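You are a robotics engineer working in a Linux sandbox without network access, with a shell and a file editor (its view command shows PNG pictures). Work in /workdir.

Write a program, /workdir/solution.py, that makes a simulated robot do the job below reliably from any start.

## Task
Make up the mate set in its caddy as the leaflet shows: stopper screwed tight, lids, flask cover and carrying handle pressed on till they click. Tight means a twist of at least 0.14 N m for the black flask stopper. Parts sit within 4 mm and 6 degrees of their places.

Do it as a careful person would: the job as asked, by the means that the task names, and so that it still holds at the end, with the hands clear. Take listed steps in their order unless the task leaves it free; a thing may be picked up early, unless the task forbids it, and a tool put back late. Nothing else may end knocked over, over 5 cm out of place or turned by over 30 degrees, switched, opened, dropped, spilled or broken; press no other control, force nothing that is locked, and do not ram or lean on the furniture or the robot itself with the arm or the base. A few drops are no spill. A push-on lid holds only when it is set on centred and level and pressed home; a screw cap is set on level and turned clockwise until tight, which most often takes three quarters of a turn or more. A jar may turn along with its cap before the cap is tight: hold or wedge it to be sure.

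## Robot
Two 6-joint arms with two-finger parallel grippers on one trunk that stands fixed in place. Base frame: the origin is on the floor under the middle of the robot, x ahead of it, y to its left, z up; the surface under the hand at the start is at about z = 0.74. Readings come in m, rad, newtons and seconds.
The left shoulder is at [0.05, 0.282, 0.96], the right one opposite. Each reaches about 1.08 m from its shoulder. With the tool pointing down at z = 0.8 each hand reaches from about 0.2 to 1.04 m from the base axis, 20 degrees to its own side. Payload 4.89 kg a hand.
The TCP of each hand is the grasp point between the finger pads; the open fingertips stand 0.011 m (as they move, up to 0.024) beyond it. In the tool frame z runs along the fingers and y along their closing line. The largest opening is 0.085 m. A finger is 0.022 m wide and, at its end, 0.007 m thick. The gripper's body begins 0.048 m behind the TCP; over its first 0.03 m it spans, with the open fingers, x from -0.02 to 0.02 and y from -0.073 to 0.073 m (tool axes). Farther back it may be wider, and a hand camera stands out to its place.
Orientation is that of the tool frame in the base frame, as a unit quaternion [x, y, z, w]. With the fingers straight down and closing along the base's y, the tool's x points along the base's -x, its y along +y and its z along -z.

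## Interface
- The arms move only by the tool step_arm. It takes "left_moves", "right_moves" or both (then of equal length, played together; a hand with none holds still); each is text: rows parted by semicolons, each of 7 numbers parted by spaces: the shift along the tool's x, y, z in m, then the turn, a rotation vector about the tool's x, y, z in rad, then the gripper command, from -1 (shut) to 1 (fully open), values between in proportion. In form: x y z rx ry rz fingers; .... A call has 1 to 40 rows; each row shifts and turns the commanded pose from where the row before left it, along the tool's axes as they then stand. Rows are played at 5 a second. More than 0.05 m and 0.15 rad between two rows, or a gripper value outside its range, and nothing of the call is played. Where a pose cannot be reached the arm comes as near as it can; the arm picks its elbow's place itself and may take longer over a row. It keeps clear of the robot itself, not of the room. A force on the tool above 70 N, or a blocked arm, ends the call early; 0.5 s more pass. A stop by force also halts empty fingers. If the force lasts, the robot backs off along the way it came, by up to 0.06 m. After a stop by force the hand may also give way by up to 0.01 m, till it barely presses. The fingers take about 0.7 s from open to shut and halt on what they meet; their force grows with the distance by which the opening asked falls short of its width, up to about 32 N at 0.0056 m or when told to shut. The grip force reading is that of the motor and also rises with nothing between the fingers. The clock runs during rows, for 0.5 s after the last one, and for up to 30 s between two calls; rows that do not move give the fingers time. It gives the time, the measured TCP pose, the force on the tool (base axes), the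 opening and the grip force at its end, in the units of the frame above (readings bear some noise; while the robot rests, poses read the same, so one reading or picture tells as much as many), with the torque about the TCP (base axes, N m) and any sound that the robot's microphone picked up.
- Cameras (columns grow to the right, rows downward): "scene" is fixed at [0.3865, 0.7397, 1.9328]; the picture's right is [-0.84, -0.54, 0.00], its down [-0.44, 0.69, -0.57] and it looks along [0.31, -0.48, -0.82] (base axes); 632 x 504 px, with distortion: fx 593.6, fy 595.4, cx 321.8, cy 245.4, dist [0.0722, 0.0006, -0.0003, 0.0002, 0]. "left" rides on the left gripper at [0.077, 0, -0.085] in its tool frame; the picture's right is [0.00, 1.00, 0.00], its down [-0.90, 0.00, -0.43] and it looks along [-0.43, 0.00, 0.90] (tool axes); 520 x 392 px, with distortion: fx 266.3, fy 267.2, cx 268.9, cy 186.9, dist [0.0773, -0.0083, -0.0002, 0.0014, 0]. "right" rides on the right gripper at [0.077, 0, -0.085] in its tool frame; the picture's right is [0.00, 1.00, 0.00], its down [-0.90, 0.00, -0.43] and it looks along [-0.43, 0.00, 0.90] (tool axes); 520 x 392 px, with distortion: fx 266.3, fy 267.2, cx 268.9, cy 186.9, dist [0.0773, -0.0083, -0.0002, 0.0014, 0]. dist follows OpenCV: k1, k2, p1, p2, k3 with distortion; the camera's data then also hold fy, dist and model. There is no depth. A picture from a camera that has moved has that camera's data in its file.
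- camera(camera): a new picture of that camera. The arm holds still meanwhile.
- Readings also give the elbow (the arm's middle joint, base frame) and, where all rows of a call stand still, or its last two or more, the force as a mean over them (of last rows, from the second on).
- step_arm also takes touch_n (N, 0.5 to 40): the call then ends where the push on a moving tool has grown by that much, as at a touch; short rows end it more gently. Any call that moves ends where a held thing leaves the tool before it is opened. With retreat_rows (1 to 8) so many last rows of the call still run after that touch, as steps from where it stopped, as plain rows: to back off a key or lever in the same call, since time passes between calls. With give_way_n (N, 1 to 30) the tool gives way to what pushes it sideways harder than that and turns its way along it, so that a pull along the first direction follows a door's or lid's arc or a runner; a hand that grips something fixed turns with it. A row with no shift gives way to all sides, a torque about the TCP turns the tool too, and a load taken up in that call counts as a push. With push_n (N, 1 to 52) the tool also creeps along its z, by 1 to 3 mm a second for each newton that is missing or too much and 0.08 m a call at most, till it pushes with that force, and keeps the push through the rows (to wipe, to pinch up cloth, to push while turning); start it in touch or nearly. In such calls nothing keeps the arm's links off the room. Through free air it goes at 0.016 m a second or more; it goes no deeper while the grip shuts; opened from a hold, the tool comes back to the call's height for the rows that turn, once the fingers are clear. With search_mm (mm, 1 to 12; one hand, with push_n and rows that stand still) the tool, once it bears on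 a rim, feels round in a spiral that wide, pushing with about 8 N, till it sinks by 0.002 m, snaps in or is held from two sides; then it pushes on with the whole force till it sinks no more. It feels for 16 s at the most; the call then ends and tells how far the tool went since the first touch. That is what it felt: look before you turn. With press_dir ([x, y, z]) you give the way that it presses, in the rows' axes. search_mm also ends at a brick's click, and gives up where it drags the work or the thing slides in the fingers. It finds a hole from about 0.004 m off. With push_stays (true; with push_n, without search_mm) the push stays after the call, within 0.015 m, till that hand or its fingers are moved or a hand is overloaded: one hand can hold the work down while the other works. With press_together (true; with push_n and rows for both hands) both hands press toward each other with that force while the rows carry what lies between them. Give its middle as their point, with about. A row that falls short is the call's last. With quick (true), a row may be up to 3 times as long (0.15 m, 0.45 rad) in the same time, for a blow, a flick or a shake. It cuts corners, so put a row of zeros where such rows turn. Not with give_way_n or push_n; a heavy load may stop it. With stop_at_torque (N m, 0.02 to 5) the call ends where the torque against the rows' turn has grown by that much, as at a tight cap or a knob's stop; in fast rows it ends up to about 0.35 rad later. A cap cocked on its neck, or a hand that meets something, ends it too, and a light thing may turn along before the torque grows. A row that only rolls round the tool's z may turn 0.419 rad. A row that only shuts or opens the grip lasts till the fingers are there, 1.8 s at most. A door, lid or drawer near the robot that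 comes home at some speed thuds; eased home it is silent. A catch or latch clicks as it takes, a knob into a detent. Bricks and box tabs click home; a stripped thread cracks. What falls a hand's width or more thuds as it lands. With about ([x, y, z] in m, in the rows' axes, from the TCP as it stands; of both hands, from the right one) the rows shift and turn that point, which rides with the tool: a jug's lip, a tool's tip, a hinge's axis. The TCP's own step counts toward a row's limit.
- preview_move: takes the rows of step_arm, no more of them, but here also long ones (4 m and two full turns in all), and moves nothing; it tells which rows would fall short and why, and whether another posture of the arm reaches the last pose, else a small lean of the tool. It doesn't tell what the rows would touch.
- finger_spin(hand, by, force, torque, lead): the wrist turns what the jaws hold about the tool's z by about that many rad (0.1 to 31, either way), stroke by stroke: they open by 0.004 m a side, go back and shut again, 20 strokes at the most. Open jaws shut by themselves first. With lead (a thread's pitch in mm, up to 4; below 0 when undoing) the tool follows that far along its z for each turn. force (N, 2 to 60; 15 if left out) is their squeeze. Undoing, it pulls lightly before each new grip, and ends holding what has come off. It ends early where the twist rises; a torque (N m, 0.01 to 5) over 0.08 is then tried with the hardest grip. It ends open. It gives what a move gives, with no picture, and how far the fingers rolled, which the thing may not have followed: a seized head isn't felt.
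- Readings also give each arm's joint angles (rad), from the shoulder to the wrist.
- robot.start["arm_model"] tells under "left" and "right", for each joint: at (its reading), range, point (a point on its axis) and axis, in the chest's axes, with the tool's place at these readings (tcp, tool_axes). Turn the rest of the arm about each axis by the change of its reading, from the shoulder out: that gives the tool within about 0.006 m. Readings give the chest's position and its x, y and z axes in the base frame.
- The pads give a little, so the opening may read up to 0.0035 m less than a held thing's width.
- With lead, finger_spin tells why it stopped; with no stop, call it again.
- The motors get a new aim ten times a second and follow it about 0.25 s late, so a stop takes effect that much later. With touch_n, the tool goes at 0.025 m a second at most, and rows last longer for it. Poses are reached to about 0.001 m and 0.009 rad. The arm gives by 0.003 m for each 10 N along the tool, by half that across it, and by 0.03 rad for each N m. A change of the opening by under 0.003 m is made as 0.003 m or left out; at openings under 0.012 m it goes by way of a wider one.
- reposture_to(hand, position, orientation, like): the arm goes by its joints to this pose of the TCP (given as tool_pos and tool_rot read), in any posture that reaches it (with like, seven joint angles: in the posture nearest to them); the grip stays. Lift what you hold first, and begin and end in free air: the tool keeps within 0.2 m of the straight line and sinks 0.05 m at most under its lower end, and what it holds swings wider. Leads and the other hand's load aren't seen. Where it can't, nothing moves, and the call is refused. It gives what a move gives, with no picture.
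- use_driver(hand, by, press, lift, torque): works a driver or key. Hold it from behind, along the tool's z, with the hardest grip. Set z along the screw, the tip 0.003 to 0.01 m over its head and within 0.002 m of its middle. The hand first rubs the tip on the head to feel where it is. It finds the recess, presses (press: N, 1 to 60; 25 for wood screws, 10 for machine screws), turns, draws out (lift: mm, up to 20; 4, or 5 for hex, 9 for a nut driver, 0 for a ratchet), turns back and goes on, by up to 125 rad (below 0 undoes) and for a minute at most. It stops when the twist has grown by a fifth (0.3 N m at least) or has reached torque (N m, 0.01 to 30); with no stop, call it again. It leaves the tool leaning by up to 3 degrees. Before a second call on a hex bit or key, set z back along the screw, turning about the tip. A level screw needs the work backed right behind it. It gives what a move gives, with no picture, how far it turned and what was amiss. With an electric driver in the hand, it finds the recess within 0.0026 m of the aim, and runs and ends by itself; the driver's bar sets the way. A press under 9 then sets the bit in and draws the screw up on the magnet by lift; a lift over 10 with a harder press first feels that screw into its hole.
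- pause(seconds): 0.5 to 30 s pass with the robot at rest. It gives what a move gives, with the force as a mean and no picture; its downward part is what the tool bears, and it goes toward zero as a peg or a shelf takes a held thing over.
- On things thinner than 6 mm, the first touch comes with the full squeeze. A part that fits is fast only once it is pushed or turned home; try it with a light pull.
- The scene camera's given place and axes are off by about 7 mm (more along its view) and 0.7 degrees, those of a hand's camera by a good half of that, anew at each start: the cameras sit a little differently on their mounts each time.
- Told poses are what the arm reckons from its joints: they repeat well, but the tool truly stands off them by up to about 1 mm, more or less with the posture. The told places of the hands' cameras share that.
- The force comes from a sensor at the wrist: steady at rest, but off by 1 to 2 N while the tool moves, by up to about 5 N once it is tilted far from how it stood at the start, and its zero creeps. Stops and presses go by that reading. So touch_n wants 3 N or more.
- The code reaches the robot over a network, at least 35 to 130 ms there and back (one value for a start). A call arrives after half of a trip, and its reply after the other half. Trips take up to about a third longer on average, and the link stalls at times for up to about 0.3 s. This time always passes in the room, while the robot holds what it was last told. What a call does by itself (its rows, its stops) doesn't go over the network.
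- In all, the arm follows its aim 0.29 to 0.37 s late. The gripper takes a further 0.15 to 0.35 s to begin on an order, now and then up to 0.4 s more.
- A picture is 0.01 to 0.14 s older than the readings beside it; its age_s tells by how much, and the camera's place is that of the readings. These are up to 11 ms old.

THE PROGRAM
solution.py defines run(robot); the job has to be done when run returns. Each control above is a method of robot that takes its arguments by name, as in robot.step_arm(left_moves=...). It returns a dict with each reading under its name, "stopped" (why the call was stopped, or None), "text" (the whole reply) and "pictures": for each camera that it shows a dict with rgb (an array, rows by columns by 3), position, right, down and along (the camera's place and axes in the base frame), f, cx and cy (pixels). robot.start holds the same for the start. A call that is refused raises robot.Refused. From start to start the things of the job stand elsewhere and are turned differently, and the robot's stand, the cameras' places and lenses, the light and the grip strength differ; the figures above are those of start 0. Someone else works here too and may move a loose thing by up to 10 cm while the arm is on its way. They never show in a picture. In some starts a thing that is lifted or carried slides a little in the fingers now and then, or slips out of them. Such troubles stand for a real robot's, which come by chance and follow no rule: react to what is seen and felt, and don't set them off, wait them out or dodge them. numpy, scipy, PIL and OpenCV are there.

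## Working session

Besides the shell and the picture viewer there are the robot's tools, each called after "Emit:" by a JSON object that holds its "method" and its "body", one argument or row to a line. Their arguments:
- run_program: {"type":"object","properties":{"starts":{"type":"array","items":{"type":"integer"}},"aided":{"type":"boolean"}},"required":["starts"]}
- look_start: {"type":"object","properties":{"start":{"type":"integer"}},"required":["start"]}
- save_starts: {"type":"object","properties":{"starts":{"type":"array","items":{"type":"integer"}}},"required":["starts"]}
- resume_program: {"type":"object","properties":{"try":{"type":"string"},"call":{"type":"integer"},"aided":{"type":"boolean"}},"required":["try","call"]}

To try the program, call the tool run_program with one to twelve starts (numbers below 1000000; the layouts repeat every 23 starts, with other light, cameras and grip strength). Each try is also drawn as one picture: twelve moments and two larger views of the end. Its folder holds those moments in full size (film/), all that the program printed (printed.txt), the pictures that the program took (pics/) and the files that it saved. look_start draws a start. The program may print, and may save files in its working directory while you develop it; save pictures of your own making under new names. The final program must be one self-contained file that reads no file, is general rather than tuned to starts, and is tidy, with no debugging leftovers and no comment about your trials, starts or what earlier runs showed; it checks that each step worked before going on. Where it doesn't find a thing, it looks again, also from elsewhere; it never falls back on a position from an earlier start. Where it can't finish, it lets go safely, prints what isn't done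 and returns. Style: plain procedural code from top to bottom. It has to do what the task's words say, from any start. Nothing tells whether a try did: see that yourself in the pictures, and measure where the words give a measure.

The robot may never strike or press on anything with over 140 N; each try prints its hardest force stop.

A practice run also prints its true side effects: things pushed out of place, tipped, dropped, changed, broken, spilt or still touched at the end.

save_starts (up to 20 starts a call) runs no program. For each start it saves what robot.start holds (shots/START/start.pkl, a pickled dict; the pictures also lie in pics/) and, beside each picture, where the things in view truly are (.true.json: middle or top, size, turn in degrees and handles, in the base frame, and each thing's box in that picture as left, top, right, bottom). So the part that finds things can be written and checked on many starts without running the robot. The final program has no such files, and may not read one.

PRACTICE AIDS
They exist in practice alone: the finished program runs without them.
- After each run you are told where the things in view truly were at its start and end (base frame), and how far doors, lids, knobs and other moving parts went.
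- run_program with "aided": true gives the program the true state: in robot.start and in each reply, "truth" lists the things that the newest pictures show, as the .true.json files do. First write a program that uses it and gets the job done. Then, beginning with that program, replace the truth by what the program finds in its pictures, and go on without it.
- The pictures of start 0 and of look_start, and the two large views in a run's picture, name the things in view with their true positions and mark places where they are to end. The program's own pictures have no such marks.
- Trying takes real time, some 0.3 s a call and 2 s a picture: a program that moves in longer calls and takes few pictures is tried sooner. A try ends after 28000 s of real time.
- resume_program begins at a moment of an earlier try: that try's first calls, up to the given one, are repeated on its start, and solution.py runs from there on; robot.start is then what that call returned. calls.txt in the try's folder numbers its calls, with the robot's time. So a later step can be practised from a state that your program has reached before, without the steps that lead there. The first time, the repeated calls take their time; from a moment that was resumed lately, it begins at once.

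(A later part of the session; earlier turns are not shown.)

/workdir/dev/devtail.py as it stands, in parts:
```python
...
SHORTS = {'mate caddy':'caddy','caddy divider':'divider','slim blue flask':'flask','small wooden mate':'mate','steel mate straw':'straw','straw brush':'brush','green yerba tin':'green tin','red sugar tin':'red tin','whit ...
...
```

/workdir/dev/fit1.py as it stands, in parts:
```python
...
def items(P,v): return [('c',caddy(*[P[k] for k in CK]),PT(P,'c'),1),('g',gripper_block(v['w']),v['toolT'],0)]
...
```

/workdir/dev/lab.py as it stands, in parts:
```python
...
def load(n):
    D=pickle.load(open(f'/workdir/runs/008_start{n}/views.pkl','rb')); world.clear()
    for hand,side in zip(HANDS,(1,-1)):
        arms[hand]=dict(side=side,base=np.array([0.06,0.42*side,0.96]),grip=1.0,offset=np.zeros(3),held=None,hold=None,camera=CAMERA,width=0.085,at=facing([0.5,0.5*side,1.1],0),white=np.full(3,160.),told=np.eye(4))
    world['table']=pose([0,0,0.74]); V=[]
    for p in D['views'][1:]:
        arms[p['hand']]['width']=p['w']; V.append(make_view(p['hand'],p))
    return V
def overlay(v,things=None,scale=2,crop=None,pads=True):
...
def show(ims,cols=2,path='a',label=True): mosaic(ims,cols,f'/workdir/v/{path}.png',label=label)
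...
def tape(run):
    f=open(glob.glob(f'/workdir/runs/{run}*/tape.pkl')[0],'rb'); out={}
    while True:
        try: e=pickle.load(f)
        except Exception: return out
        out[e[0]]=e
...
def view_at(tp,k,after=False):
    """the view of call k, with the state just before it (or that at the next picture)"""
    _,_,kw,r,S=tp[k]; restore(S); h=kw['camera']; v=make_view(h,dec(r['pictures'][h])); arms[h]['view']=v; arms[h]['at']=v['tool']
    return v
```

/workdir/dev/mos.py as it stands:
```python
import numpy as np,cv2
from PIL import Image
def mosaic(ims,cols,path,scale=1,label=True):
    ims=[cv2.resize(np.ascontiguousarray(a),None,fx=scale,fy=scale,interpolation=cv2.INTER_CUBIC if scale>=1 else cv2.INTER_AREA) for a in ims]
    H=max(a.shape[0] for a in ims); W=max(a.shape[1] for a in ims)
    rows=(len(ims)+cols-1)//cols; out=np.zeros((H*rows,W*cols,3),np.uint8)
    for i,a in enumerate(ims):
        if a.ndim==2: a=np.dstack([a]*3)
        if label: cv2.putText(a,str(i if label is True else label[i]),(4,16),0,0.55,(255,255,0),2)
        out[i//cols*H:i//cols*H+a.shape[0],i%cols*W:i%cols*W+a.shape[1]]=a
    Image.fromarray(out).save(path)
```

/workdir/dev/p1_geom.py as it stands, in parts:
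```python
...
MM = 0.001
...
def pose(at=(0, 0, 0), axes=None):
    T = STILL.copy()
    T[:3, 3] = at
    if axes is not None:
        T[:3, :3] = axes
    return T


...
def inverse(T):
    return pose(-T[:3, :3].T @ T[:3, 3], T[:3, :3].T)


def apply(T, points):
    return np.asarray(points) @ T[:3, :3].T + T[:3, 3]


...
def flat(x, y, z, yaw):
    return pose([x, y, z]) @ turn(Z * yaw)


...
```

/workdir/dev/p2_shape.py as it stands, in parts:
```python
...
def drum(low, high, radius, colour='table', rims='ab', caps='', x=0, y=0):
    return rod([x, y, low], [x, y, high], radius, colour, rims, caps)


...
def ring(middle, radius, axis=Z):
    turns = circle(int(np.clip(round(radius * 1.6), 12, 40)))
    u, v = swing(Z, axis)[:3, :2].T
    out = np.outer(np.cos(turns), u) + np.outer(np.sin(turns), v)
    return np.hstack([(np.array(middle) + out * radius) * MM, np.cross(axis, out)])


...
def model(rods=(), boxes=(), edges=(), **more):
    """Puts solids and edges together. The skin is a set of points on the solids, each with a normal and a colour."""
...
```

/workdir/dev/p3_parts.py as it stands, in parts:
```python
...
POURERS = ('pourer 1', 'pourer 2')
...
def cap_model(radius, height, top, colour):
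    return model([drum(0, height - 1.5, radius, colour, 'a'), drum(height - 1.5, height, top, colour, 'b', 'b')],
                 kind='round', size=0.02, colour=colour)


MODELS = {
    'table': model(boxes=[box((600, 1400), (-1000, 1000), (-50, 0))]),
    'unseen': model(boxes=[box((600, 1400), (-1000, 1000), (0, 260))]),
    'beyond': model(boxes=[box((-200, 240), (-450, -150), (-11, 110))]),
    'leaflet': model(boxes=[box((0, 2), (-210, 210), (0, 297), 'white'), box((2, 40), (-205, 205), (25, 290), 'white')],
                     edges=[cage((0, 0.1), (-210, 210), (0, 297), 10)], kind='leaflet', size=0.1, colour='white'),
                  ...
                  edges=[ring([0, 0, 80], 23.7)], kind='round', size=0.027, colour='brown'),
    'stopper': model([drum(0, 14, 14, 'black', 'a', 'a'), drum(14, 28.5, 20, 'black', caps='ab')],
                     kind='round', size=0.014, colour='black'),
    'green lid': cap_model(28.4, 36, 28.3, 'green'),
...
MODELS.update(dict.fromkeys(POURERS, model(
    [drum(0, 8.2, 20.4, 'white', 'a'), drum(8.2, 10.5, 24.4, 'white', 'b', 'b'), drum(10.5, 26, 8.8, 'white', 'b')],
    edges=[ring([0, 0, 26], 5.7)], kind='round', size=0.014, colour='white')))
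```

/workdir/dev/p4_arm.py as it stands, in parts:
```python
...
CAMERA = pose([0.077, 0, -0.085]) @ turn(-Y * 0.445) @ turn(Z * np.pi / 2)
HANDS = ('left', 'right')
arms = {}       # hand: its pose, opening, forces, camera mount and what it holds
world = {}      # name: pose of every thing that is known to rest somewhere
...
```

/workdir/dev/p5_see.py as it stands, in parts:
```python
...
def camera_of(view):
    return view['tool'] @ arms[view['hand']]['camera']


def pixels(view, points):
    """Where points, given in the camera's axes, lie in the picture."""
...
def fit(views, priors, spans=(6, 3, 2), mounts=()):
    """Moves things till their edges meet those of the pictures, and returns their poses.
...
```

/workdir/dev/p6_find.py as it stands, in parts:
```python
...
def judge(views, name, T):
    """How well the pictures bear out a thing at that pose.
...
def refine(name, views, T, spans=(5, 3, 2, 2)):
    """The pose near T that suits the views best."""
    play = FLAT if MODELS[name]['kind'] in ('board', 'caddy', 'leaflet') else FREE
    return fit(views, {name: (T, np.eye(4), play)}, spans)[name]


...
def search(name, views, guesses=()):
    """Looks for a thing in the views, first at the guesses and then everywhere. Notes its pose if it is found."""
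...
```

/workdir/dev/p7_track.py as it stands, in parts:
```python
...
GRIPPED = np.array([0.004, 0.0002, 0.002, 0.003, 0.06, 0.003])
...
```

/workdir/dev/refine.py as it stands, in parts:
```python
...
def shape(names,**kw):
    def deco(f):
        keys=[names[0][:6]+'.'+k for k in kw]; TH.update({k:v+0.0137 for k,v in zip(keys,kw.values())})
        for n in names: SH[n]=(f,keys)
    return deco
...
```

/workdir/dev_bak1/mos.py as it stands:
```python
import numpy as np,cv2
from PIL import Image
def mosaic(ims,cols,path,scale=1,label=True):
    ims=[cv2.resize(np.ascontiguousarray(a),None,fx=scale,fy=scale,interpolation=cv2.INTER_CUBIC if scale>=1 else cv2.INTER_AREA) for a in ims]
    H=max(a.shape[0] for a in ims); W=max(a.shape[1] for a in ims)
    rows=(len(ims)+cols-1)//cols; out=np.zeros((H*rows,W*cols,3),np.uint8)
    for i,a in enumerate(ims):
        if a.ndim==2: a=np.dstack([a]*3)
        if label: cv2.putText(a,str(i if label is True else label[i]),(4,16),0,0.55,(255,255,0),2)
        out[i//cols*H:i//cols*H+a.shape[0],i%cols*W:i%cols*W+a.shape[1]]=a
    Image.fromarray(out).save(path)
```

```bash
cd /workdir; sed -i 's/    return pose(-T\[:3, :3\].T @ T\[:3, 3\], T\[:3, :3\].T)/    return np.linalg.inv(T)/' dev/p1_geom.py; grep -n -A1 "def inverse" dev/p1_geom.py; sed -n 261,274p runs/016_start51/log.txt | cut -c1-170 | grep -v " pic "; sed -n 325,345p runs/016_start51/log.txt | cut -c1-170 | grep -v " pic "; sed -n 434,440p runs/016_start51/log.txt | cut -c1-170 | grep -v " pic "; echo; echo 63;  sed -n 140,173p runs/016_start63/log.txt | cut -c1-170 | grep -v " pic "; sed -n 392,436p runs/016_start63/log.txt | cut -c1-170 | grep -v " pic "
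```

```text
44:def inverse(T):
45-    return np.linalg.inv(T)
==== stopper call 200 t 392
  inspect stopper [-2.3 -0.7  2.7] [-16.4  -6.7 178.1] n178 e68 w66 c82
     rest stopper [829.5 452.  765.3] est-true [0.5 1.  0.3] T0/0
plan stopper left pitch 0 lean 0/0 roll 3/7 open 64/64 room 12.1/8.5 to [692.   19.2 882.8]
  near stopper [-0.1  0.1 -0. ] [ 0. -0.  0.] n56 e72 w64 c88
#212 t422 step l {'touch_n': 6} F [-0.6  0.1  0.6] M [-2. -9.  3.] w64.0 
  near stopper [ 0.2  0.  -0. ] [ 0. -0. -0.] n119 e36 w31 c48
TROUBLE the fingers did not get hold of the stopper
==== stopper call 242 t 489
  inspect stopper [-0.2 -0.4  0. ] [-0.   0.  -3.1] n187 e63 w63 c75
     rest stopper [770.6 430.7 765.3] est-true [0.6 0.7 0.3] T0/0
plan stopper left pitch 0 lean 0/0 roll -16/7 open 64/64 room 12.1/8.5 to [691.5  19.5 882.6]
  near stopper [-0.1 -0.  -0. ] [ 0. -0. -0.] n56 e66 w55 c84
#256 t528 step l {'touch_n': 6} F [ 0.5 -0.2  0.8] M [3. 6. 1.] w64.4 
  near stopper [-0.4 -0.1 -0.2] [-0. -0. -0.] n117 e68 w62 c83
width 39.6 40.0
grip off [ 0.   0.3 -0.4 -1.4 -1.2 -1.4]
  near stopper [-1.1  0.   1.6] [ 0.  -0.4  0. ] n46 e70 w68 c69
     held est-true [ 1.7  1.  -1.8] T0/1
  near stopper [-0.5  0.   0.5] [ 0.  -0.7 -0. ] n45 e68 w66 c74
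     held est-true [ 2.6  1.1 -2.4] T1/1
  near caddy [ 0.7 -0.1  0.1] [ 0.  0. -0.] n398 e72 w70 c66
==== pourer 1 call 339 t 723
  inspect pourer 1 [-1.6  0.   3. ] [0.1 4.9 0.3] n153 e79 w74 c80
     rest pourer 1 [1011.3 -162.   756. ] est-true [-0.7 -1.   1. ] T5/5
TROUBLE there is no way to grip the pourer 1

63
==== green tin call 107 t 230
  inspect green tin [-0.2  0.5  0.5] [ 1.6 -0.1  3.4] n470 e71 w66 c84
     rest green tin [ 890.6 -206.9  789.5] est-true [-0.4  1.1  0.5] T0/0
plan green tin right pitch 0 lean 0/0 roll 5/-59 open 79/79 room 12.1/5.0 to [744.2  15.  748.5]
  near green tin [-0.1 -0.4 -0.2] [-0.  0.  0.] n154 e69 w67 c59
#120 t264 step r {'touch_n': 6} F [-0.4 -0.3  0.1] M [ 3. -7. -1.] w79.2 
  near green tin [ 0.1  0.  -0. ] [ 0.1  0.2 -0.1] n306 e70 w70 c68
width 56.9 55.2
grip off [ 0.4 -0.5 -0.1  3.  -2.5 -0.4]
  near green tin [-0.2  0.   0.6] [ 0.  -0.1  0. ] n152 e71 w68 c72
     held est-true [0.1 1.2 0.4] T0/0
  near green tin [ 0.2 -0.  -0.1] [ 0.   0.2 -0. ] n152 e75 w72 c82
     held est-true [-0.6  1.4  0.5] T0/0
  near caddy [0.4 2.9 0.1] [-0.  -0.  -0.3] n158 e77 w65 c83
  near green tin [0.1 0.  0. ] [-0.   0.1  0. ] n152 e75 w72 c80
     held est-true [-0.1  1.1  0.2] T0/0
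     host caddy est-true [0.5 1.7 0.1] T0/0
#131 t283 step r {'touch_n': 5} F [0.4 0.5 1.2] M [-5.  3. -2.] w56.9 stop 26: touch
touch (0, 0) 0.3 [-0.2 -0.6  0.3 -2.8  3.8 -1.5]
#132 t285 step r {'push_n': 6} F [-0.2  0.   4.6] M [-6. 13.  0.] w56.9 
pressed 6 0.2
  near caddy [-0.1  0.1  0.2] [ 0.  -0.   0.1] n308 e81 w79 c81
  near green tin [0.7 0.1 0.1] [-0.  0.  0.] n141 e78 w75 c41
TROUBLE the green tin does not sit in its place
==== pourer 1 call 327 t 708
  inspect pourer 1 [ 1.  -0.1  0.4] [ -27.1   -2.7 -102.4] n251 e75 w71 c84
     rest pourer 1 [1009.6 -197.   758.8] est-true [-0.4  1.   0.8] T16/16
plan pourer 1 right pitch 40 lean 24/40 roll 5/32 open 42/42 room 2.7/2.7 to [ 865.  -260.   750.5]
  near pourer 1 [ 0.2 -0.2 -0. ] [-0.1  0.5 -0. ] n86 e72 w64 c81
#340 t738 step r {'touch_n': 6} F [ 1.3 -2.  -1.2] M [27.  8. 11.] w41.3 
  near pourer 1 [-0.2 -0.1 -0.1] [-0.   0.2 -0.1] n170 e73 w68 c74
width 17.9 17.6
grip off [-0.2  0.3  0.3 -5.5 -3.7  1.2]
  near pourer 1 [-0.7 -0.  -0.1] [-0.   0.5  0. ] n68 e81 w73 c62
     held est-true [-0.2  0.5  0.1] T17/16
  near pourer 1 [-0.   0.1  0. ] [-0.  -0.2  0. ] n68 e68 w53 c39
     held est-true [-0.2  0.5  0.6] T1/1
#348 t749 step r {'touch_n': 5} F [ 1.4 -2.1 -1.6] M [16.  3. 12.] w17.9 stop 12: touch
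down 0.9
  near pourer 1 [ 1.7 -0.5  0.1] [ 0. -0.  0.] n86 e79 w64 c58
plan pourer 1 right pitch 0 lean 0/0 roll 2/-28 open 42/42 room 5.4/5.4 to [744.8  18.9 817. ]
  near pourer 1 [-1.3  1.1  0. ] [ 0.  0. -0.] n75 e91 w87 c89
#356 t761 step r {'touch_n': 6} F [-0.1  0.  -0.2] M [ 1. -2.  0.] w42.1 
  near pourer 1 [-0.1 -0.  -0. ] [ 0.  0. -0.] n138 e83 w79 c77
width 18.7 17.6
grip off [-0.1 -0.5 -0.4  4.9  3.2  2.8]
  near pourer 1 [ 1.   0.  -1.5] [-0.   0.7  0. ] n49 e81 w77 c56
     held est-true [-1.   1.1  1.3] T1/0
  near pourer 1 [ 0.3 -0.  -0.5] [-0.   0.5  0. ] n50 e77 w72 c66
     held est-true [-0.8  0.7  1.4] T0/1
  near caddy [ 0.2 -0.4  0.2] [ 0.  -0.   0.1] n187 e80 w78 c88
  near green tin [ 0.4 -0.3  0.1] [-0.  -0.  -0.2] n140 e82 w79 c49
  near pourer 1 [ 0.3 -0.  -0.4] [-0.  -0.4  0. ] n49 e82 w74 c29
     held est-true [0.5 3.1 1.4] T1/2
TROUBLE the pourer 1 does not sit in the fingers as it was taken
```

```bash
cd /workdir; cat > dev/x20.py <<'EOF'
# true in-hand motion of held things between pictures
exec(open('/workdir/dev/lab.py').read())
for run in sys.argv[1:]:
    tp=tape(run); last=None; n=0
    for k,(_,name,kw,r,S) in tp.items():
        if name!='camera' or not r.get('truth'): continue
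        h=kw['camera']; a=S['arms'][h]
        if not a['held']: 
            if last and last[0]==h: last=None
            continue
        p=r['pictures'][h]; u,_,v=np.linalg.svd(np.column_stack([p['right'],p['down'],p['along']])); tool=pose(p['position'],u@v)@inverse(CAMERA)
        c=apply(tool@a['hold'],MODELS[a['held']]['centre'])
        things=r['truth']['things'] if isinstance(r['truth'],dict) else r['truth']
        mine=[t for t in things if SHORTS.get(t['name'],'handle' if 'handle' in t['name'] else '')==a['held'].rstrip(' 123')]
        if not mine: continue
        t=min(mine,key=lambda t:np.linalg.norm(t['centre']-c)); loc=apply(inverse(tool),np.array(t['centre']))*1000
        if last and last[:2]==(h,a['held']):
            n+=1
            if np.linalg.norm(loc-last[2])>2.2: print(run,k,a['held'],'moved',loc-last[2],'gravity',tool[:3,:3].T@-Z,'tilt',last[3],t['tilt'])
        last=(h,a['held'],loc,t['tilt'])
    print(run,n,'pairs')
EOF
export OMP_NUM_THREADS=1; python dev/x20.py $(ls runs | grep -E "^01[1-6]")
```

```text
011_start13 32 pairs
011_start16 39 caddy moved [-1.3  1.8 -0.2] gravity [-0.  0.  1.] tilt 1 0
011_start16 56 divider 1 moved [1.3 2.1 0.2] gravity [-0.  0.  1.] tilt 0 1
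011_start16 76 divider 2 moved [ 0.4  2.7 -0.3] gravity [-0.  0.  1.] tilt 0 1
011_start16 96 divider 3 moved [ 2.4  0.1 -0.2] gravity [-0.  0.  1.] tilt 0 1
011_start16 32 pairs
011_start18 77 divider 2 moved [-1.8 -0.1  5.8] gravity [-0. -0.  1.] tilt 0 1
011_start18 138 red tin moved [ 340.2 -518.4 -135.2] gravity [ 0.5 -0.   0.9] tilt 90 90
011_start18 141 red tin moved [ -6.4  62.  -14.8] gravity [0.5 0.  0.9] tilt 90 90
011_start18 159 mate moved [-2.4 -0.7  0.6] gravity [-0. -0.  1.] tilt 0 0
011_start18 19 pairs
012_start13 278 stopper moved [-0.2  0.5  2.5] gravity [0. 0. 1.] tilt 0 0
012_start13 6 pairs
013_start13 290 stopper moved [ 3.3 -0.3  2.1] gravity [0. 0. 1.] tilt 0 2
013_start13 298 stopper moved [-2.8  0.1  0. ] gravity [0. 0. 1.] tilt 2 0
013_start13 306 stopper moved [-2.4  0.7 -1.9] gravity [0. 0. 1.] tilt 0 0
013_start13 314 stopper moved [-1.2 -0.3  3.5] gravity [-0. -0.  1.] tilt 0 0
013_start13 11 pairs
014_start13 2 pairs
015_start13 0 pairs
016_start49 77 divider 2 moved [ 2.2 -0.   0.4] gravity [-0. -0.  1.] tilt 0 1
016_start49 26 pairs
016_start51 17 pairs
016_start54 79 divider 2 moved [-0.2  0.2  4.9] gravity [-0.  0.  1.] tilt 1 1
016_start54 102 divider 2 moved [ 0.7 -0.2  6.7] gravity [0. 0. 1.] tilt 1 2
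016_start54 222 divider 2 moved [-0.5  0.9  5.9] gravity [0.3 0.  1. ] tilt 13 13
016_start54 11 pairs
016_start55 40 caddy moved [ 2.2 -0.8 -0.5] gravity [-0. -0.  1.] tilt 1 1
016_start55 56 divider 1 moved [ 1.4  2.6 -0.9] gravity [-0. -0.  1.] tilt 0 1
016_start55 76 divider 2 moved [ 1.   2.2 -0.3] gravity [-0.  0.  1.] tilt 0 1
016_start55 96 divider 3 moved [0.7 1.8 5.4] gravity [-0. -0.  1.] tilt 0 1
016_start55 10 pairs
016_start60 132 green tin moved [-1.9 -1.4 -1.1] gravity [-0.3 -0.   0.9] tilt 17 0
016_start60 39 pairs
016_start63 182 red tin moved [-1.9 -0.2 -1.9] gravity [-0.8 -0.   0.7] tilt 13 0
016_start63 365 pourer 1 moved [-2.5  2.5 -0.3] gravity [ 0. -0.  1.] tilt 1 2
016_start63 384 pourer 1 moved [ 1.7 -2.8  0.1] gravity [ 0. -0.  1.] tilt 2 1
016_start63 28 pairs
```

```bash
cd /workdir/dev; cat refine.py; cat x7.py | head -40; cat x11.py; cat x10.py
```

```text
# dev: refines shape numbers over many data sets; poses and mounts are marginalised
exec(open('/workdir/dev/lab.py').read())
SH={}; TH={}
def shape(names,**kw):
    def deco(f):
        keys=[names[0][:6]+'.'+k for k in kw]; TH.update({k:v+0.0137 for k,v in zip(keys,kw.values())})
        for n in names: SH[n]=(f,keys)
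    return deco
def marks(v,m,T,things,others):
    cam=camera_of(v); eye=apply(inverse(T),cam[:3,3]); P,w,real=outline(m,eye)
    if things is not None: real&=in_sight(v,apply(T,P),things)
    M=inverse(cam)@T; L=apply(M,P); S=pixels(v,L); a=pixels(v,apply(M,P+w*1e-4))-S; l=np.linalg.norm(a,axis=1); real&=l*L[:,2]/266>0.25e-4
    N=a[:,::-1]*[1,-1]/np.maximum(l,1e-12)[:,None]; D=[]
    for m2 in others:
        P2=outline(m2,eye)[0]; D.append(dot(pixels(v,apply(M,P2))-S,N)[real]/1e-3 if len(P2)==len(P) else np.zeros(real.sum()))
    return apply(T,P[real]),S[real],N[real],np.array(D).T.reshape(real.sum(),len(others))
def run(sets,rounds=(3,2,2,2),fixed=(),near=9):
    keys=list(TH)
    for span in rounds:
        def build(n,*pre):
            f,ks=SH[n]; base=[TH[k] for k in ks]
            return f(*pre,*base),[f(*pre,*[b+1e-3*(i==j) for j,b in enumerate(base)]) for i in range(len(ks))]
        B={n:build(n) for n in SH if n!='pads'}
        for n in B: MODELS[n]={**MODELS[n],**B[n][0]}
        HH=np.eye(len(keys))*0.02; gg=np.zeros(len(keys)); keep=[]; PB={}
        for k in fixed: HH[keys.index(k),keys.index(k)]+=1e9
        for S in sets:
            world.clear(); world.update(S['world']); names=list(S['play'])+list(HANDS); n=len(names)*6; K=n+len(keys)
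            for h in HANDS: arms[h]['camera']=S['cam'][h]
            H=np.zeros((K,K)); g=np.zeros(K); F={k:pose(apply(world[k],MODELS[k]['centre'])) for k in S['play']}
            for v in S['views']:
                cam=camera_of(v); w4=round(v['width'],4)
                if 'pads' in SH and w4 not in PB: PB[w4]=build('pads',w4)
                for k in list(S['play'])+['pads']:
                    if k=='pads': m,o=PB[w4] if 'pads' in SH else (pads_model(w4),[]); P,s,N,D=marks(v,m,v['tool'],None,o)
                    else:
                        if np.linalg.norm(F[k][:3,3]-cam[:3,3])>0.56: continue
                        P,s,N,D=marks(v,MODELS[k],world[k],world,B[k][1] if k in B else [])
                    if not len(P): continue
                    d,c=nearest_edges(v,s,N,span); L=apply(inverse(cam),P); pull=np.c_[N,-dot(N,L[:,:2])/L[:,2]]*266/L[:,2:]
                    J=np.zeros((len(P),K)); i=names.index(v['hand'])*6; J[:,i:i+6]=-np.c_[pull,np.cross(L,pull)]
                    if k!='pads': own=pull@cam[:3,:3].T; i=names.index(k)*6; J[:,i:i+6]=np.c_[own,np.cross(P-F[k][:3,3],own)]
                    if k in SH: J[:,[n+keys.index(q) for q in SH[k][1]]]=D
                    w=c/(1+(d/(span*0.55))**2)**2*S.get('weight',1); H+=J.T@(J*w[:,None]); g+=J.T@(w*d)
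            st=np.concatenate([S['play'][k] for k in S['play']]+[MOUNT_PLAY]*2)**-2.; H[np.arange(n),np.arange(n)]+=st
            A=np.linalg.solve(H[:n,:n],np.c_[H[:n,n:],g[:n]]); HH+=H[n:,n:]-H[n:,:n]@A[:,:-1]; gg+=g[n:]-H[n:,:n]@A[:,-1]; keep.append((S,A,F,names))
        x=np.linalg.solve(HH,gg)*1.3
        for k,a in zip(keys,x): TH[k]+=a
        for S,A,F,names in keep:
            y=(A[:,-1]*1.3-A[:,:-1]@x).reshape(-1,6)
            for k,a in zip(names,y):
                if k in HANDS: S['cam'][k]=S['cam'][k]@nudge(a)
                else: S['world'][k]=F[k]@nudge(a)@inverse(F[k])@S['world'][k]
    sd=np.sqrt(np.diag(np.linalg.inv(HH))); last=None
    for k,s,a in zip(keys,sd,x):
        p,q=k.split('.'); print(('\n'+p+': ' if p!=last else '')+'%s=%.2f%s%s'%(q,TH[k],'(%.1f)'%s if s>0.2 else '','[%+.1f]'%a if abs(a)>0.12 else ''),end=' '); last=p
    print()
def use(S):
    world.clear(); world.update(S['world'])
    for h in HANDS: arms[h]['camera']=S['cam'][h]
def dataset(n,V,W,cams):
    S=dict(views=V,world={k:T for k,T in W.items() if k!='leaflet'},cam=cams,play={}); world.clear(); world.update(W)
    for k,T in list(S['world'].items()):
        if 'kind' not in MODELS[k]: continue
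        c=apply(T,MODELS[k]['centre']); tr=[x for x in truth(n) if SHORT[x['name']]==k.rstrip(' 123')]
        x=min(tr,key=lambda x:np.linalg.norm(x['centre']-c)) if tr else None
        if x and (np.linalg.norm(x['centre']-c)>0.0065 or abs(np.degrees(angle(T[:3,2],Z))-x['tilt'])>15): del S['world'][k]; continue
        if x is None or x['tilt']==0:
            z=0.74 if abs(T[2,3]-0.74)<0.005 else 0.751; S['world'][k]=flat(T[0,3],T[1,3],z,heading(T)); S['play'][k]=np.array([.01,.01,1e-5,1e-4,1e-4,.1]) if k not in('handle','straw','brush') else np.array([.01,.01,1e-5,.1,.1,.1])
            if k=='stopper' and x['centre'][2]>0.766: S['play'][k]=FREE
        else: S['play'][k]=FREE
    return S
def surveys(which=SURV):
    out=[]
    for n in which:
        V=load(n); W,Mo=pickle.load(open(f'/tmp/w{n}.pkl','rb')); out.append(dataset(n,V,W,{h:CAMERA@nudge(Mo[h]) for h in HANDS}))
    return out
exec(open('/workdir/dev/x6.py').read().split("if __name__")[0])
def close_set():
    load(23); O=pickle.load(open('../runs/006_start16/views.pkl','rb'))[:-1]; V=[]
    for p in O: arms[p['hand']]['width']=0.085; V.append(make_view(p['hand'],p))
    arms['right']['camera']=CAMERA@nudge(np.array([.95,2.3,.96,-3.4,14.2,-10.4])*MM); arms['left']['camera']=CAMERA@nudge(np.array([-.3,1.06,4.39,-6.5,-4.1,-2.8])*MM)
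    W={'table':world['table'],'caddy':flat(.8238,-.0555,.74,np.radians(-3.6))}
    for k,x,y in [('left board',820,255),('right board',830,-370),('divider 1',830,180),('divider 2',875,180),('divider 3',920,180),('green tin',892,-348),('flask',854,270),('mate',735,137),('green lid',729,-314),('red lid',740,-390),('pourer 1',852,-252),('pourer 2',825,-390),('stopper',761,321),('straw',930,275),('brush',930,335)]: W[k]=pose([x*MM,y*MM,.751])
    world.update(W); zp=np.array([.01,.01,.003,1e-4,1e-4,.1])
    world.update(fit(V,{k:(T,STILL,zp) for k,T in W.items() if k!='table'},(6,4,3,2,2),HANDS))
    S=dict(views=V,world=dict(world),cam={h:arms[h]['camera'] for h in HANDS},play={k:zp for k in W if k!='table'})
    return S
if __name__=='__main__':
    S=close_set(); SH.pop('handle')
    run([S],(3,2,2,2,2,2))
    print([difference(CAMERA,S['cam'][h])*1000 for h in HANDS],{k[:7]:round(T[2,3]*1000,1) for k,T in S['world'].items()})
    use(S); show([overlay(S['views'][i],scale=2,crop=(100,60,420,330)) for i in (5,12,16,19)])
exec(open('/workdir/dev/lab.py').read())
V=os.environ.get('V')
def state_of(a):
    if '_' in a:
        d=glob.glob(f'/workdir/runs/{a}/')[0]; f=min(glob.glob(d+'state_*.pkl'),key=lambda f:int(f.split('_')[-1][:-4])); return pickle.load(open(f,'rb'))
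    return pickle.load(open(f'/tmp/s{a}.pkl','rb'))
class Fake(Exception): pass
for a in sys.argv[1:]:
    restore(state_of(a)); fastened.clear()
    for h in HANDS: arms[h]['at']=facing([0.5,0.5*arms[h]['side'],1.1],0)
    t00=time.time(); P=caddy_places(); L=[]; S=[]
    def inspect(*a): pass
    def take(robot,p):
        if V: dev_plan(p)
        S.append('%s%s%.0f/w%.0f/r%.0f'%(p['hand'][0],'' if p['name']==name else '['+p['name']+']',np.degrees(angle(p['grip'][:3,2],-Z)),p['width']*1000,min(p['room'])*1000)); DEV['p']=p
    def set_down(robot,h,g): world[DEV['p']['name']]=DEV['p']['leave']
    name='caddy'
    p=plan_move('caddy',world['caddy'],P[:5],20)
    if not p: L.append('caddy NOPLAN')
    world['caddy']=p['goal'] if p else P[0]; C=world['caddy']
    for name in STEPS:
        S.clear()
        if name not in world: S.append('missing')
        else:
            try: fetch(None,name,0)
            except Trouble: S.append('NOPLAN')
        s=' '.join(S)
        if len(S)>1 or not s[1:].startswith('0/') or min(DEV['p']['room'])<0.002 or 'w6/' in s: L.append(name+' '+s)
        world[name]=seat_of(name); packed[name]=(STEPS[name][0],pose(np.array(STEPS[name][1])*MM))
        if name=='stopper':
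            try:
                h,T,st=plan_screwing(); L.append('screw %s z%.0f az%.0f n%d'%(h[0],T[2,3]*1000,np.degrees(np.arctan2(T[1,2],T[0,2])),len(st)))
            except Trouble: L.append('screw NOPLAN')
    print(a,'%.0fs'%(time.time()-t00),len(P),C[:2,3]*1000,'y%.0f'%np.degrees(heading(C)),'; '.join(L),flush=True)
# offline: learn_room on saved surveys + planning
exec(open('/workdir/dev/lab.py').read())
for n in [int(a) for a in sys.argv[1:]] or SURV:
    V=load(n); t0=time.time()
    survey=lambda r:V; glide=lambda *a,**k:None
    learn_room(None); print(n,'%.0fs'%(time.time()-t0)); pickle.dump(dev_state(),open(f'/tmp/s{n}.pkl','wb'))
```

```bash
cd /workdir; export OMP_NUM_THREADS=1; grep -n " pic \|inspect stopper" runs/016_start51/log.txt | sed -n '/#20[0-9] /p;/#21[0-4] /p;/#2[45][0-9] /p;/#26[0-9] /p' | tr '\n' ' '; python - <<'EOF'
exec(open('/workdir/dev/lab.py').read())
tp=tape('016_start51'); ims=[]
ks=[k for k in range(243,270) if tp[k][1]=='camera'][:8]
for k in ks:
    v=view_at(tp,k); h=v['hand']
    T=v['loads'].get('stopper',world.get('stopper'))
    c=pixels(v,apply(inverse(camera_of(v)),apply(T,MODELS['stopper']['centre'])[None]))[0]
    d=np.linalg.norm(apply(T,MODELS['stopper']['centre'])-camera_of(v)[:3,3]); r=0.036*266/d
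    sc=320/(2*r); v['image']=v['image']*1.8
    im=overlay(v,{'stopper':T},scale=sc,crop=[max(c[0]-r,0),max(c[1]-r,0),c[0]+r,c[1]+r],pads=False); ims.append(cv2.resize(im,(320,320)))
show(ims,4,label=ks)
EOF
```

```text
257:#200 pic left 262:#203 pic left 263:#205 pic left 264:#207 pic left 268:#210 pic left 271:#213 pic left 284:#240 pic right 285:#242 pic right 326:#246 pic left 327:#248 pic left 328:#251 pic left 332:#254 pic left 335:#257 pic left 339:#260 pic left 342:#262 pic left 347:#265 pic left 
```

View /workdir/v/a.png

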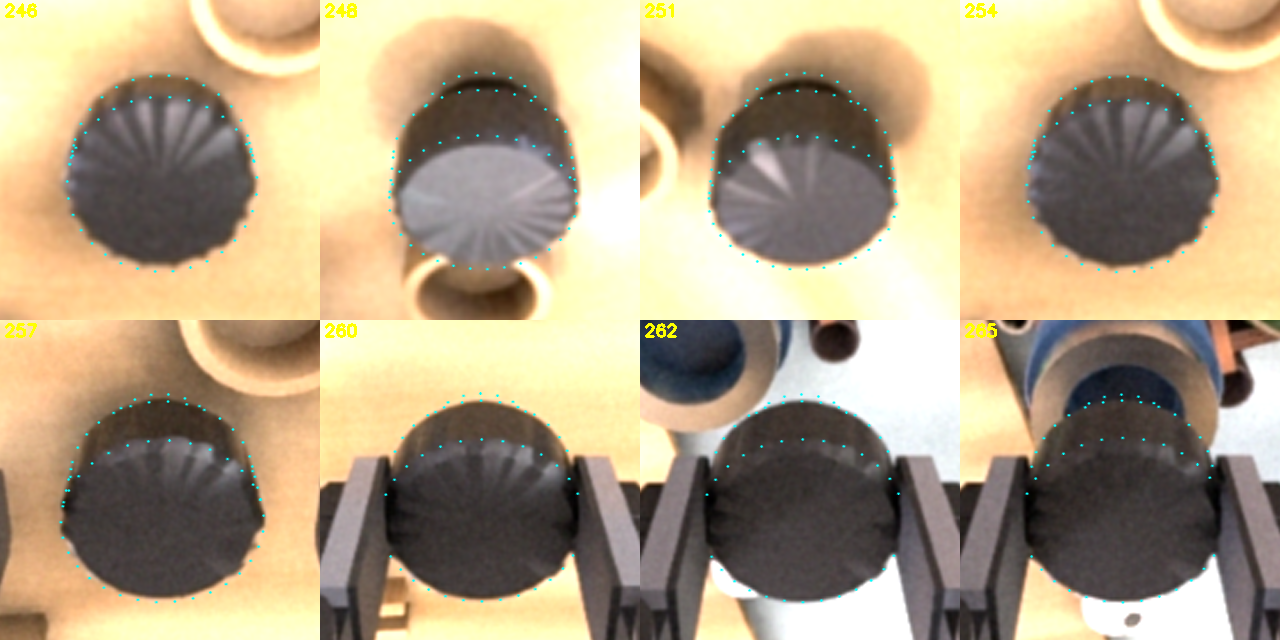

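```bash
cd /workdir; export OMP_NUM_THREADS=1; cat > dev/x21.py <<'EOF'
# close views of resting, upright parts from the aided tapes -> /tmp/close.pkl
exec(open('/workdir/dev/lab.py').read())
out=[]
for run in [r for r in sorted(os.listdir('/workdir/runs')) if r[:3] in ('011','016')]:
    tp=tape(run); groups={}
    for k,(_,nm,kw,r,S) in tp.items():
        if nm!='camera' or not r.get('truth') or k<30 or k>460: continue
        h=kw['camera']; p=r['pictures'][h]
        things=r['truth']['things'] if isinstance(r['truth'],dict) else r['truth']
        for t in things:
            name=SHORTS.get(t['name'])
            if not name or name=='caddy' or t['tilt']>0 or np.linalg.norm(np.array(t['centre'])-p['position'])>0.24 or S['arms'][h]['held']: continue
            z=t['foot_top_z'][0]
            if name in('divider','straw','brush') : continue
            if abs(z-0.74)>0.0006 and abs(z-0.751)>0.0006 and not (name=='pourer' and z>0.81): continue
            groups.setdefault((name,tuple(t['centre']),tuple(t['foot_top_z'])),[]).append(k)
    for (name,c,ft),ks in groups.items():
        out.append((run,name,c,ft,ks))
pickle.dump(out,open('/tmp/close.pkl','wb'))
import collections
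print(collections.Counter((o[1],round((o[3][1]-o[3][0])*1000)) for o in out if len(o[4])>1))
EOF
python dev/x21.py; python - <<'EOF'
exec(open('/workdir/dev/lab.py').read())
tp=tape('016_start49'); ims=[]; ks=[(351,'pourer 2'),(353,'pourer 2'),(361,'pourer 2'),(364,'pourer 2'),(436,'red lid'),(444,'red lid'),(447,'red lid'),(459,'red lid')]
for k,n in ks:
    v=view_at(tp,k); h=v['hand']
    T=v['loads'].get(n,world.get(n))
    c=pixels(v,apply(inverse(camera_of(v)),apply(T,MODELS[n]['centre'])[None]))[0]
    d=np.linalg.norm(apply(T,MODELS[n]['centre'])-camera_of(v)[:3,3]); r=(0.04 if 'pou' in n else 0.046)*266/d
    sc=320/(2*r)
    im=overlay(v,{n:T},scale=sc,crop=[max(c[0]-r,0),max(c[1]-r,0),c[0]+r,c[1]+r],pads=False); ims.append(cv2.resize(im,(320,320)))
show(ims,4,label=[k for k,_ in ks])
EOF
```

```text
Counter({('pourer', 26): 23, ('mate', 80): 9, ('flask', 142): 9, ('stopper', 29): 8, ('green tin', 76): 6, ('red tin', 76): 4, ('green lid', 37): 3, ('red lid', 37): 3, ('cover', 40): 3})
```

View /workdir/v/a.png

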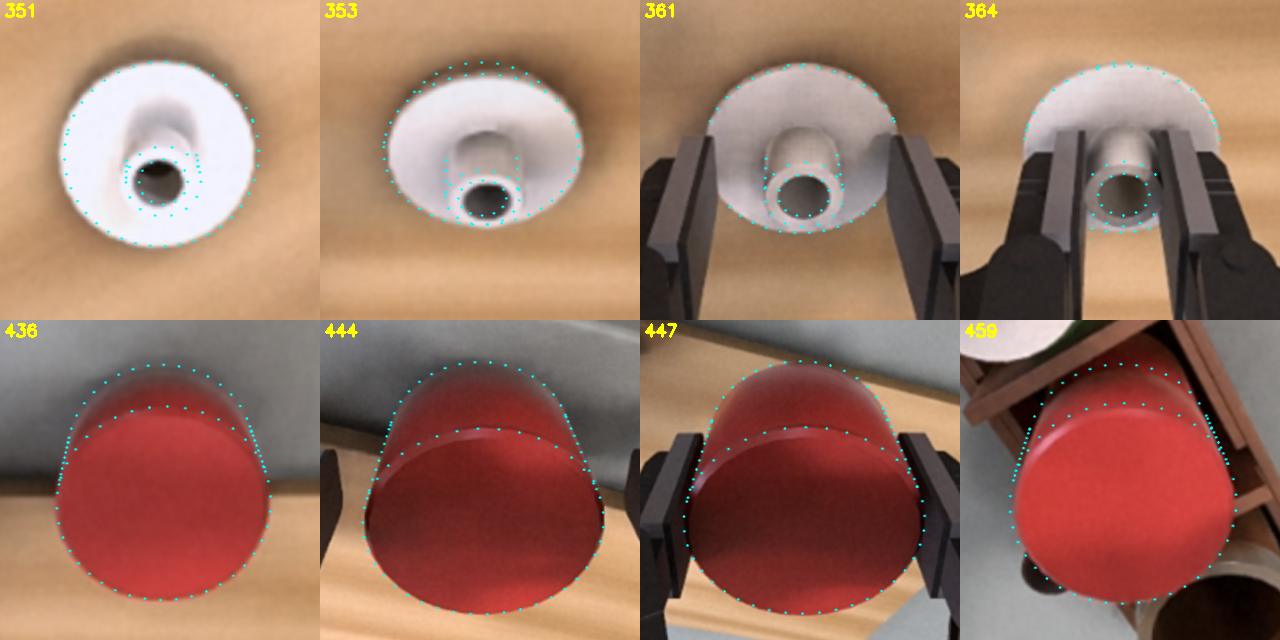

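```bash
cd /workdir; export OMP_NUM_THREADS=1; cat > dev/x22.py <<'EOF'
exec(open('/workdir/dev/refine.py').read())
MOUNT_PLAY=np.array([0.0003]*3+[0.002]*3)
@shape(['stopper'],r0=13,z0=14,r=19.6,z1=27,r2=18,H=29)
def _(r0,z0,r,z1,r2,H): return model([drum(0,z0,r0,'black','a','a'),drum(z0,z1,r,'black','ab','a'),drum(z1,H,r2,'black','b','b')])
@shape(list(POURERS),r0=20.4,z0=8.2,z1=10.5,r=24.4,rs=8.8,H=26,rb=5.7,Hb=25.5)
def _(r0,z0,z1,r,rs,H,rb,Hb): return model([drum(0,z0,r0,'white','a'),drum(z0,z1,r,'white','b','b'),drum(z1,H,rs,'white','b')],edges=[ring([0,0,Hb],rb)])
@shape(['green lid','red lid'],r=28.4,z1=35,r2=27.5,H=36.5)
def _(r,z1,r2,H): return model([drum(0,z1,r,'red','a'),drum(z1,H,r2,'red','b','b')])
@shape(['cover'],r=27.6,z1=38.5,r2=26.6,H=40)
def _(r,z1,r2,H): return model([drum(0,z1,r,'red','a'),drum(z1,H,r2,'red','b','b')])
@shape(['green tin','red tin'],r=27.6,z1=64.5,r2=25,H=76,rb=22.7,z0=0)
def _(r,z1,r2,H,rb,z0): return model([drum(z0,z1,r,'red',caps='a'),drum(z1,H,r2,'steel','b')],edges=[ring([0,0,H],rb)])
@shape(['flask'],r=27.6,z1=128,r2=24.2,H=142,rb=15.7,z0=0)
def _(r,z1,r2,H,rb,z0): return model([drum(z0,z1,r,'red',caps='a'),drum(z1,H,r2,'steel','b')],edges=[ring([0,0,H],rb)])
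@shape(['mate'],r=27.6,z1=66,r2=28.2,H=80,rb=23.7,z0=0)
def _(r,z1,r2,H,rb,z0): return model([drum(z0,z1,r,'red','a','a'),drum(z1,H,r2,'steel')],edges=[ring([0,0,H],rb)])
G=pickle.load(open('/tmp/close.pkl','rb')); sets=[]; last=None
for runname,name,c,ft,ks in G:
    if len(ks)<2: continue
    if runname!=last: tp=tape(runname); last=runname
    V=[]
    for k in ks[-5:]:
        v=view_at(tp,k); v['image']=v['image'].astype(np.float32); V.append(v)
    name=min([n for n in world if n.rstrip(' 123')==name] or [name],key=lambda n:np.linalg.norm(world[n][:2,3]-c[:2]) if n in world else 0)
    if name not in world or np.linalg.norm(world[name][:2,3]-c[:2])>0.004: continue
    W={n:T for n,T in world.items() if n not in('unseen',)}; W[name]=flat(*world[name][:2,3],ft[0],0)
    sets.append(dict(views=V,world=W,cam={h:arms[h]['camera'] for h in HANDS},play={name:np.array([.01,.01,.0003,1e-3,1e-3,.1])}))
    if len(sets)>60: break
print(len(sets)); run(sets,(3,2,2,2,2,2))
EOF
python dev/x22.py
```

```text
61

stoppe: r0=12.91 z0=13.32(0.2) r=19.91 z1=26.69 r2=18.40 H=29.19 
pourer: r0=20.00 z0=8.21(7.1) z1=11.18 r=24.42 rs=8.73 H=27.42 rb=5.71(7.1) Hb=25.51(7.1) 
green : r=27.73 z1=65.26 r2=24.92 H=76.98 
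cover: r=28.19(0.2) z1=38.52(7.1) r2=26.80 H=39.80(0.4) 
green : rb=22.70 z0=2.47 
flask: r=27.74 z1=127.24 r2=24.15 H=142.04 rb=15.77 z0=1.57 
mate: r=27.62 z1=66.05 r2=28.05 H=80.33 rb=23.66 z0=1.84(0.2) 
```

```bash
cd /workdir; export OMP_NUM_THREADS=1; sed -i "s/names\[0\]\[:6\]/names[0][-7:]/" dev/refine.py; python - <<'EOF'
s=open('/workdir/dev/x22.py').read()
s=s.replace("r0=20.4,z0=8.2,z1=10.5,r=24.4,rs=8.8,H=26,rb=5.7,Hb=25.5","r0=20.2,z0=8.2,z1=10.8,r=24.4,rs=8.8,H=25,rb=5.7,Hb=26").replace("drum(z1,H,rs,'white','b')],edges=[ring([0,0,Hb],rb)]","drum(z1,H,rs,'white','')],edges=[ring([0,0,Hb],rb)]")
s=s.replace("if len(sets)>60: break","")
s=s.replace("print(len(sets)); run(sets,(3,2,2,2,2,2))","print(len(sets)); run(sets,(3,2,2,2,2,2),fixed=['ourer 1.H'])")
open('/workdir/dev/x22.py','w').write(s)
EOF
python dev/x22.py
```

```text
64

stopper: r0=12.91 z0=13.32(0.2) r=19.91 z1=26.69 r2=18.40 H=29.19 
ourer 1: r0=20.11 z0=8.22(7.1) z1=11.01(7.1) r=24.44 rs=8.86 H=25.01 rb=5.72 Hb=27.39 
een lid: r=28.25 z1=35.00(7.1) r2=28.47 H=36.11 
cover: r=28.19(0.2) z1=38.52(7.1) r2=26.80 H=39.80(0.4) 
een tin: r=27.68 z1=65.45 r2=24.90 H=77.18 rb=22.68 z0=2.66(0.2) 
flask: r=27.74 z1=127.24 r2=24.15 H=142.04 rb=15.77 z0=1.57 
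mate: r=27.62 z1=66.05 r2=28.05 H=80.33 rb=23.66 z0=1.84(0.2) 
```

```bash
cd /workdir; export OMP_NUM_THREADS=1; python - <<'EOF'
import re
def sub(f,a,b):
    s=open('/workdir/dev/'+f).read(); assert s.count(a)==1,(f,a,s.count(a)); open('/workdir/dev/'+f,'w').write(s.replace(a,b))
sub('p3_parts.py',"""model([drum(0, 14, 14, 'black', 'a', 'a'), drum(14, 28.5, 20, 'black', caps='ab')],
                     kind=""","""model([drum(0, 13.3, 12.9, 'black', 'a', 'a'), drum(13.3, 26.7, 19.9, 'black', caps='a'),
                      drum(26.7, 29, 18.4, 'black', 'b', 'b')], kind=""")
sub('p3_parts.py',"""drum(height - 1.5, height, top, colour, 'b', 'b')],
                 kind=""","""drum(height - 1.5, height, top, colour, 'b', 'b')],
                 edges=[ring([0, 0, 0], radius - 2.6)], kind=""")
sub('p3_parts.py',"""[drum(0, 8.2, 20.4, 'white', 'a'), drum(8.2, 10.5, 24.4, 'white', 'b', 'b'), drum(10.5, 26, 8.8, 'white', 'b')],
    edges=[ring([0, 0, 26], 5.7)]""","""[drum(0, 8, 20.2, 'white', 'a'), drum(8, 10.3, 24.4, 'white', 'b', 'b'), drum(10.3, 26, 8.8, 'white', 'b')],
    edges=[ring([0, 0, 26.3], 5.7)]""")
EOF
cat > dev/sub.py <<'EOF'
def sub(f,a,b):
    s=open('/workdir/dev/'+f).read(); assert s.count(a)==1,(f,a,s.count(a)); open('/workdir/dev/'+f,'w').write(s.replace(a,b))
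def redef(f,name,text):
    """replaces the top-level function of that name"""
    import re
    s=open('/workdir/dev/'+f).read(); m=re.search(r'^def %s\(.*?(?=^\S|\Z)'%name,s,re.S|re.M); assert m,name
    tail='\n\n' if m.end()<len(s) else ''
    open('/workdir/dev/'+f,'w').write(s[:m.start()]+(text.strip('\n')+'\n'+tail if text else '')+s[m.end():])
EOF
cat > dev/x23.py <<'EOF'
# in-hand fits from several slides: which wins?
exec(open('/workdir/dev/lab.py').read())
def trial(v,T,name):
    out=[]
    for s in (0,4,8,12):
        U=fit([v],{name:(pose(v['tool'][:3,2]*s*MM)@T,v['tool'],GRIPPED)},(5,3,2,2))[name]; j=judge([v],name,U)
        c=MODELS[name]['centre']; d=v['tool'][:3,:3].T@(apply(U,c)-apply(T,c))*1000; r=np.degrees(v['tool'][:3,:3].T@Rotation.from_matrix(U[:3,:3]@T[:3,:3].T).as_rotvec())[1]
        out.append('x%.1f z%.1f r%.0f e%.0f w%.0f'%(d[0],d[2],r,j['edges']*100,j['weakest']*100))
    return ' | '.join(out)
for run,ks in [('016_start54',[74,76,79,102]),('016_start55',[94,96]),('011_start18',[77])]:
    tp=tape(run)
    for k in ks:
        if tp[k][1]!='camera': continue
        v=view_at(tp,k); a=arms[v['hand']]; print(run[-2:],k,a['held'],trial(v,v['tool']@a['hold'],a['held']))
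print('pretend that each had slid by 6 (start 6 too deep)')
tp=tape('011_start16'); seen={}
for k,e in tp.items():
    if e[1]=='camera' and e[4]['arms'][e[2]['camera']]['held']: seen.setdefault(e[4]['arms'][e[2]['camera']]['held'],[]).append(k)
for n,ks in seen.items():
    if n in('divider 2','divider 3','pourer 2','red tin','red lid'): continue
    v=view_at(tp,ks[-1]); a=arms[v['hand']]; print(ks[-1],n,trial(v,v['tool']@pose(-Z*0.006)@a['hold'],n))
EOF
python dev/x23.py
```

```text
54 74 divider 2 x-0.2 z-0.2 r-1 e83 w81 | x0.1 z3.7 r-5 e60 w53 | x-0.3 z7.5 r1 e46 w29 | x0.2 z14.0 r2 e35 w18
54 76 divider 2 x0.0 z-0.1 r0 e76 w70 | x0.3 z4.0 r-4 e55 w49 | x-0.1 z7.6 r1 e39 w25 | x-0.1 z12.1 r1 e27 w7
54 79 divider 2 x-0.3 z1.3 r3 e55 w47 | x-0.1 z5.3 r-0 e74 w67 | x-0.2 z5.6 r0 e73 w67 | x-0.6 z10.9 r-4 e53 w45
54 102 divider 2 x0.2 z-1.1 r-1 e30 w11 | x0.5 z6.6 r1 e62 w54 | x0.1 z7.4 r1 e63 w56 | x0.5 z11.2 r-2 e79 w75
55 94 divider 3 x-0.0 z-0.5 r-1 e82 w76 | x0.5 z3.4 r-5 e57 w52 | x0.3 z8.2 r2 e44 w30 | x0.8 z13.7 r2 e32 w16
55 96 divider 3 x-0.0 z0.9 r3 e69 w61 | x0.0 z5.4 r-0 e78 w72 | x-0.2 z5.8 r-0 e78 w73 | x-0.8 z11.9 r-4 e56 w49
18 77 divider 2 x0.0 z1.1 r4 e67 w52 | x0.1 z5.0 r-0 e78 w61 | x-0.2 z5.5 r0 e78 w60 | x-0.6 z10.4 r-4 e56 w45
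pretend that each had slid by 6 (start 6 too deep)
39 caddy x0.1 z0.5 r-1 e48 w28 | x0.2 z5.8 r-0 e76 w67 | x0.3 z5.8 r-0 e76 w67 | x0.2 z10.9 r-0 e38 w31
59 divider 1 x1.1 z0.3 r0 e75 w52 | x0.5 z4.1 r-0 e78 w75 | x-0.3 z6.8 r0 e79 w75 | x1.3 z11.7 r1 e76 w50
120 green tin x0.3 z0.5 r0 e39 w22 | x-0.3 z6.1 r-0 e76 w72 | x0.3 z7.5 r2 e65 w62 | x0.4 z10.7 r-0 e50 w35
160 mate x0.5 z-1.0 r0 e50 w38 | x-0.0 z6.0 r-0 e82 w80 | x-0.1 z6.1 r-0 e82 w79 | x-0.4 z9.9 r-2 e54 w47
181 flask x0.3 z-1.1 r0 e63 w47 | x0.2 z6.0 r0 e79 w78 | x0.1 z6.1 r0 e80 w78 | x0.3 z11.3 r0 e56 w28
202 pourer 1 x2.2 z-0.8 r0 e47 w40 | x0.9 z4.9 r-0 e76 w62 | x-0.3 z7.2 r3 e74 w69 | x-1.3 z10.6 r-1 e62 w58
247 stopper x2.0 z-1.8 r1 e28 w19 | x0.7 z4.6 r2 e51 w48 | x-0.7 z6.7 r-0 e45 w39 | x1.8 z11.0 r-1 e26 w14
286 green lid x0.4 z-0.3 r-1 e49 w39 | x0.1 z5.9 r0 e79 w76 | x0.0 z6.0 r0 e79 w77 | x0.3 z11.8 r-1 e50 w23
307 cover x0.7 z1.0 r3 e44 w29 | x0.2 z5.8 r0 e87 w80 | x0.1 z5.9 r0 e87 w80 | x0.7 z6.1 r-3 e82 w75
327 straw x0.3 z-0.0 r-0 e73 w50 | x0.4 z4.2 r-1 e76 w66 | x-0.5 z7.8 r1 e75 w66 | x0.2 z12.0 r-0 e70 w43
347 brush x2.4 z0.1 r-0 e81 w79 | x1.0 z3.4 r0 e80 w79 | x-0.7 z7.3 r1 e79 w77 | x-2.5 z11.5 r1 e76 w74
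368 handle x-2.1 z1.2 r-1 e63 w33 | x-0.3 z4.2 r0 e66 w30 | x-0.4 z6.1 r-1 e66 w40 | x-2.2 z7.2 r-2 e63 w40
```

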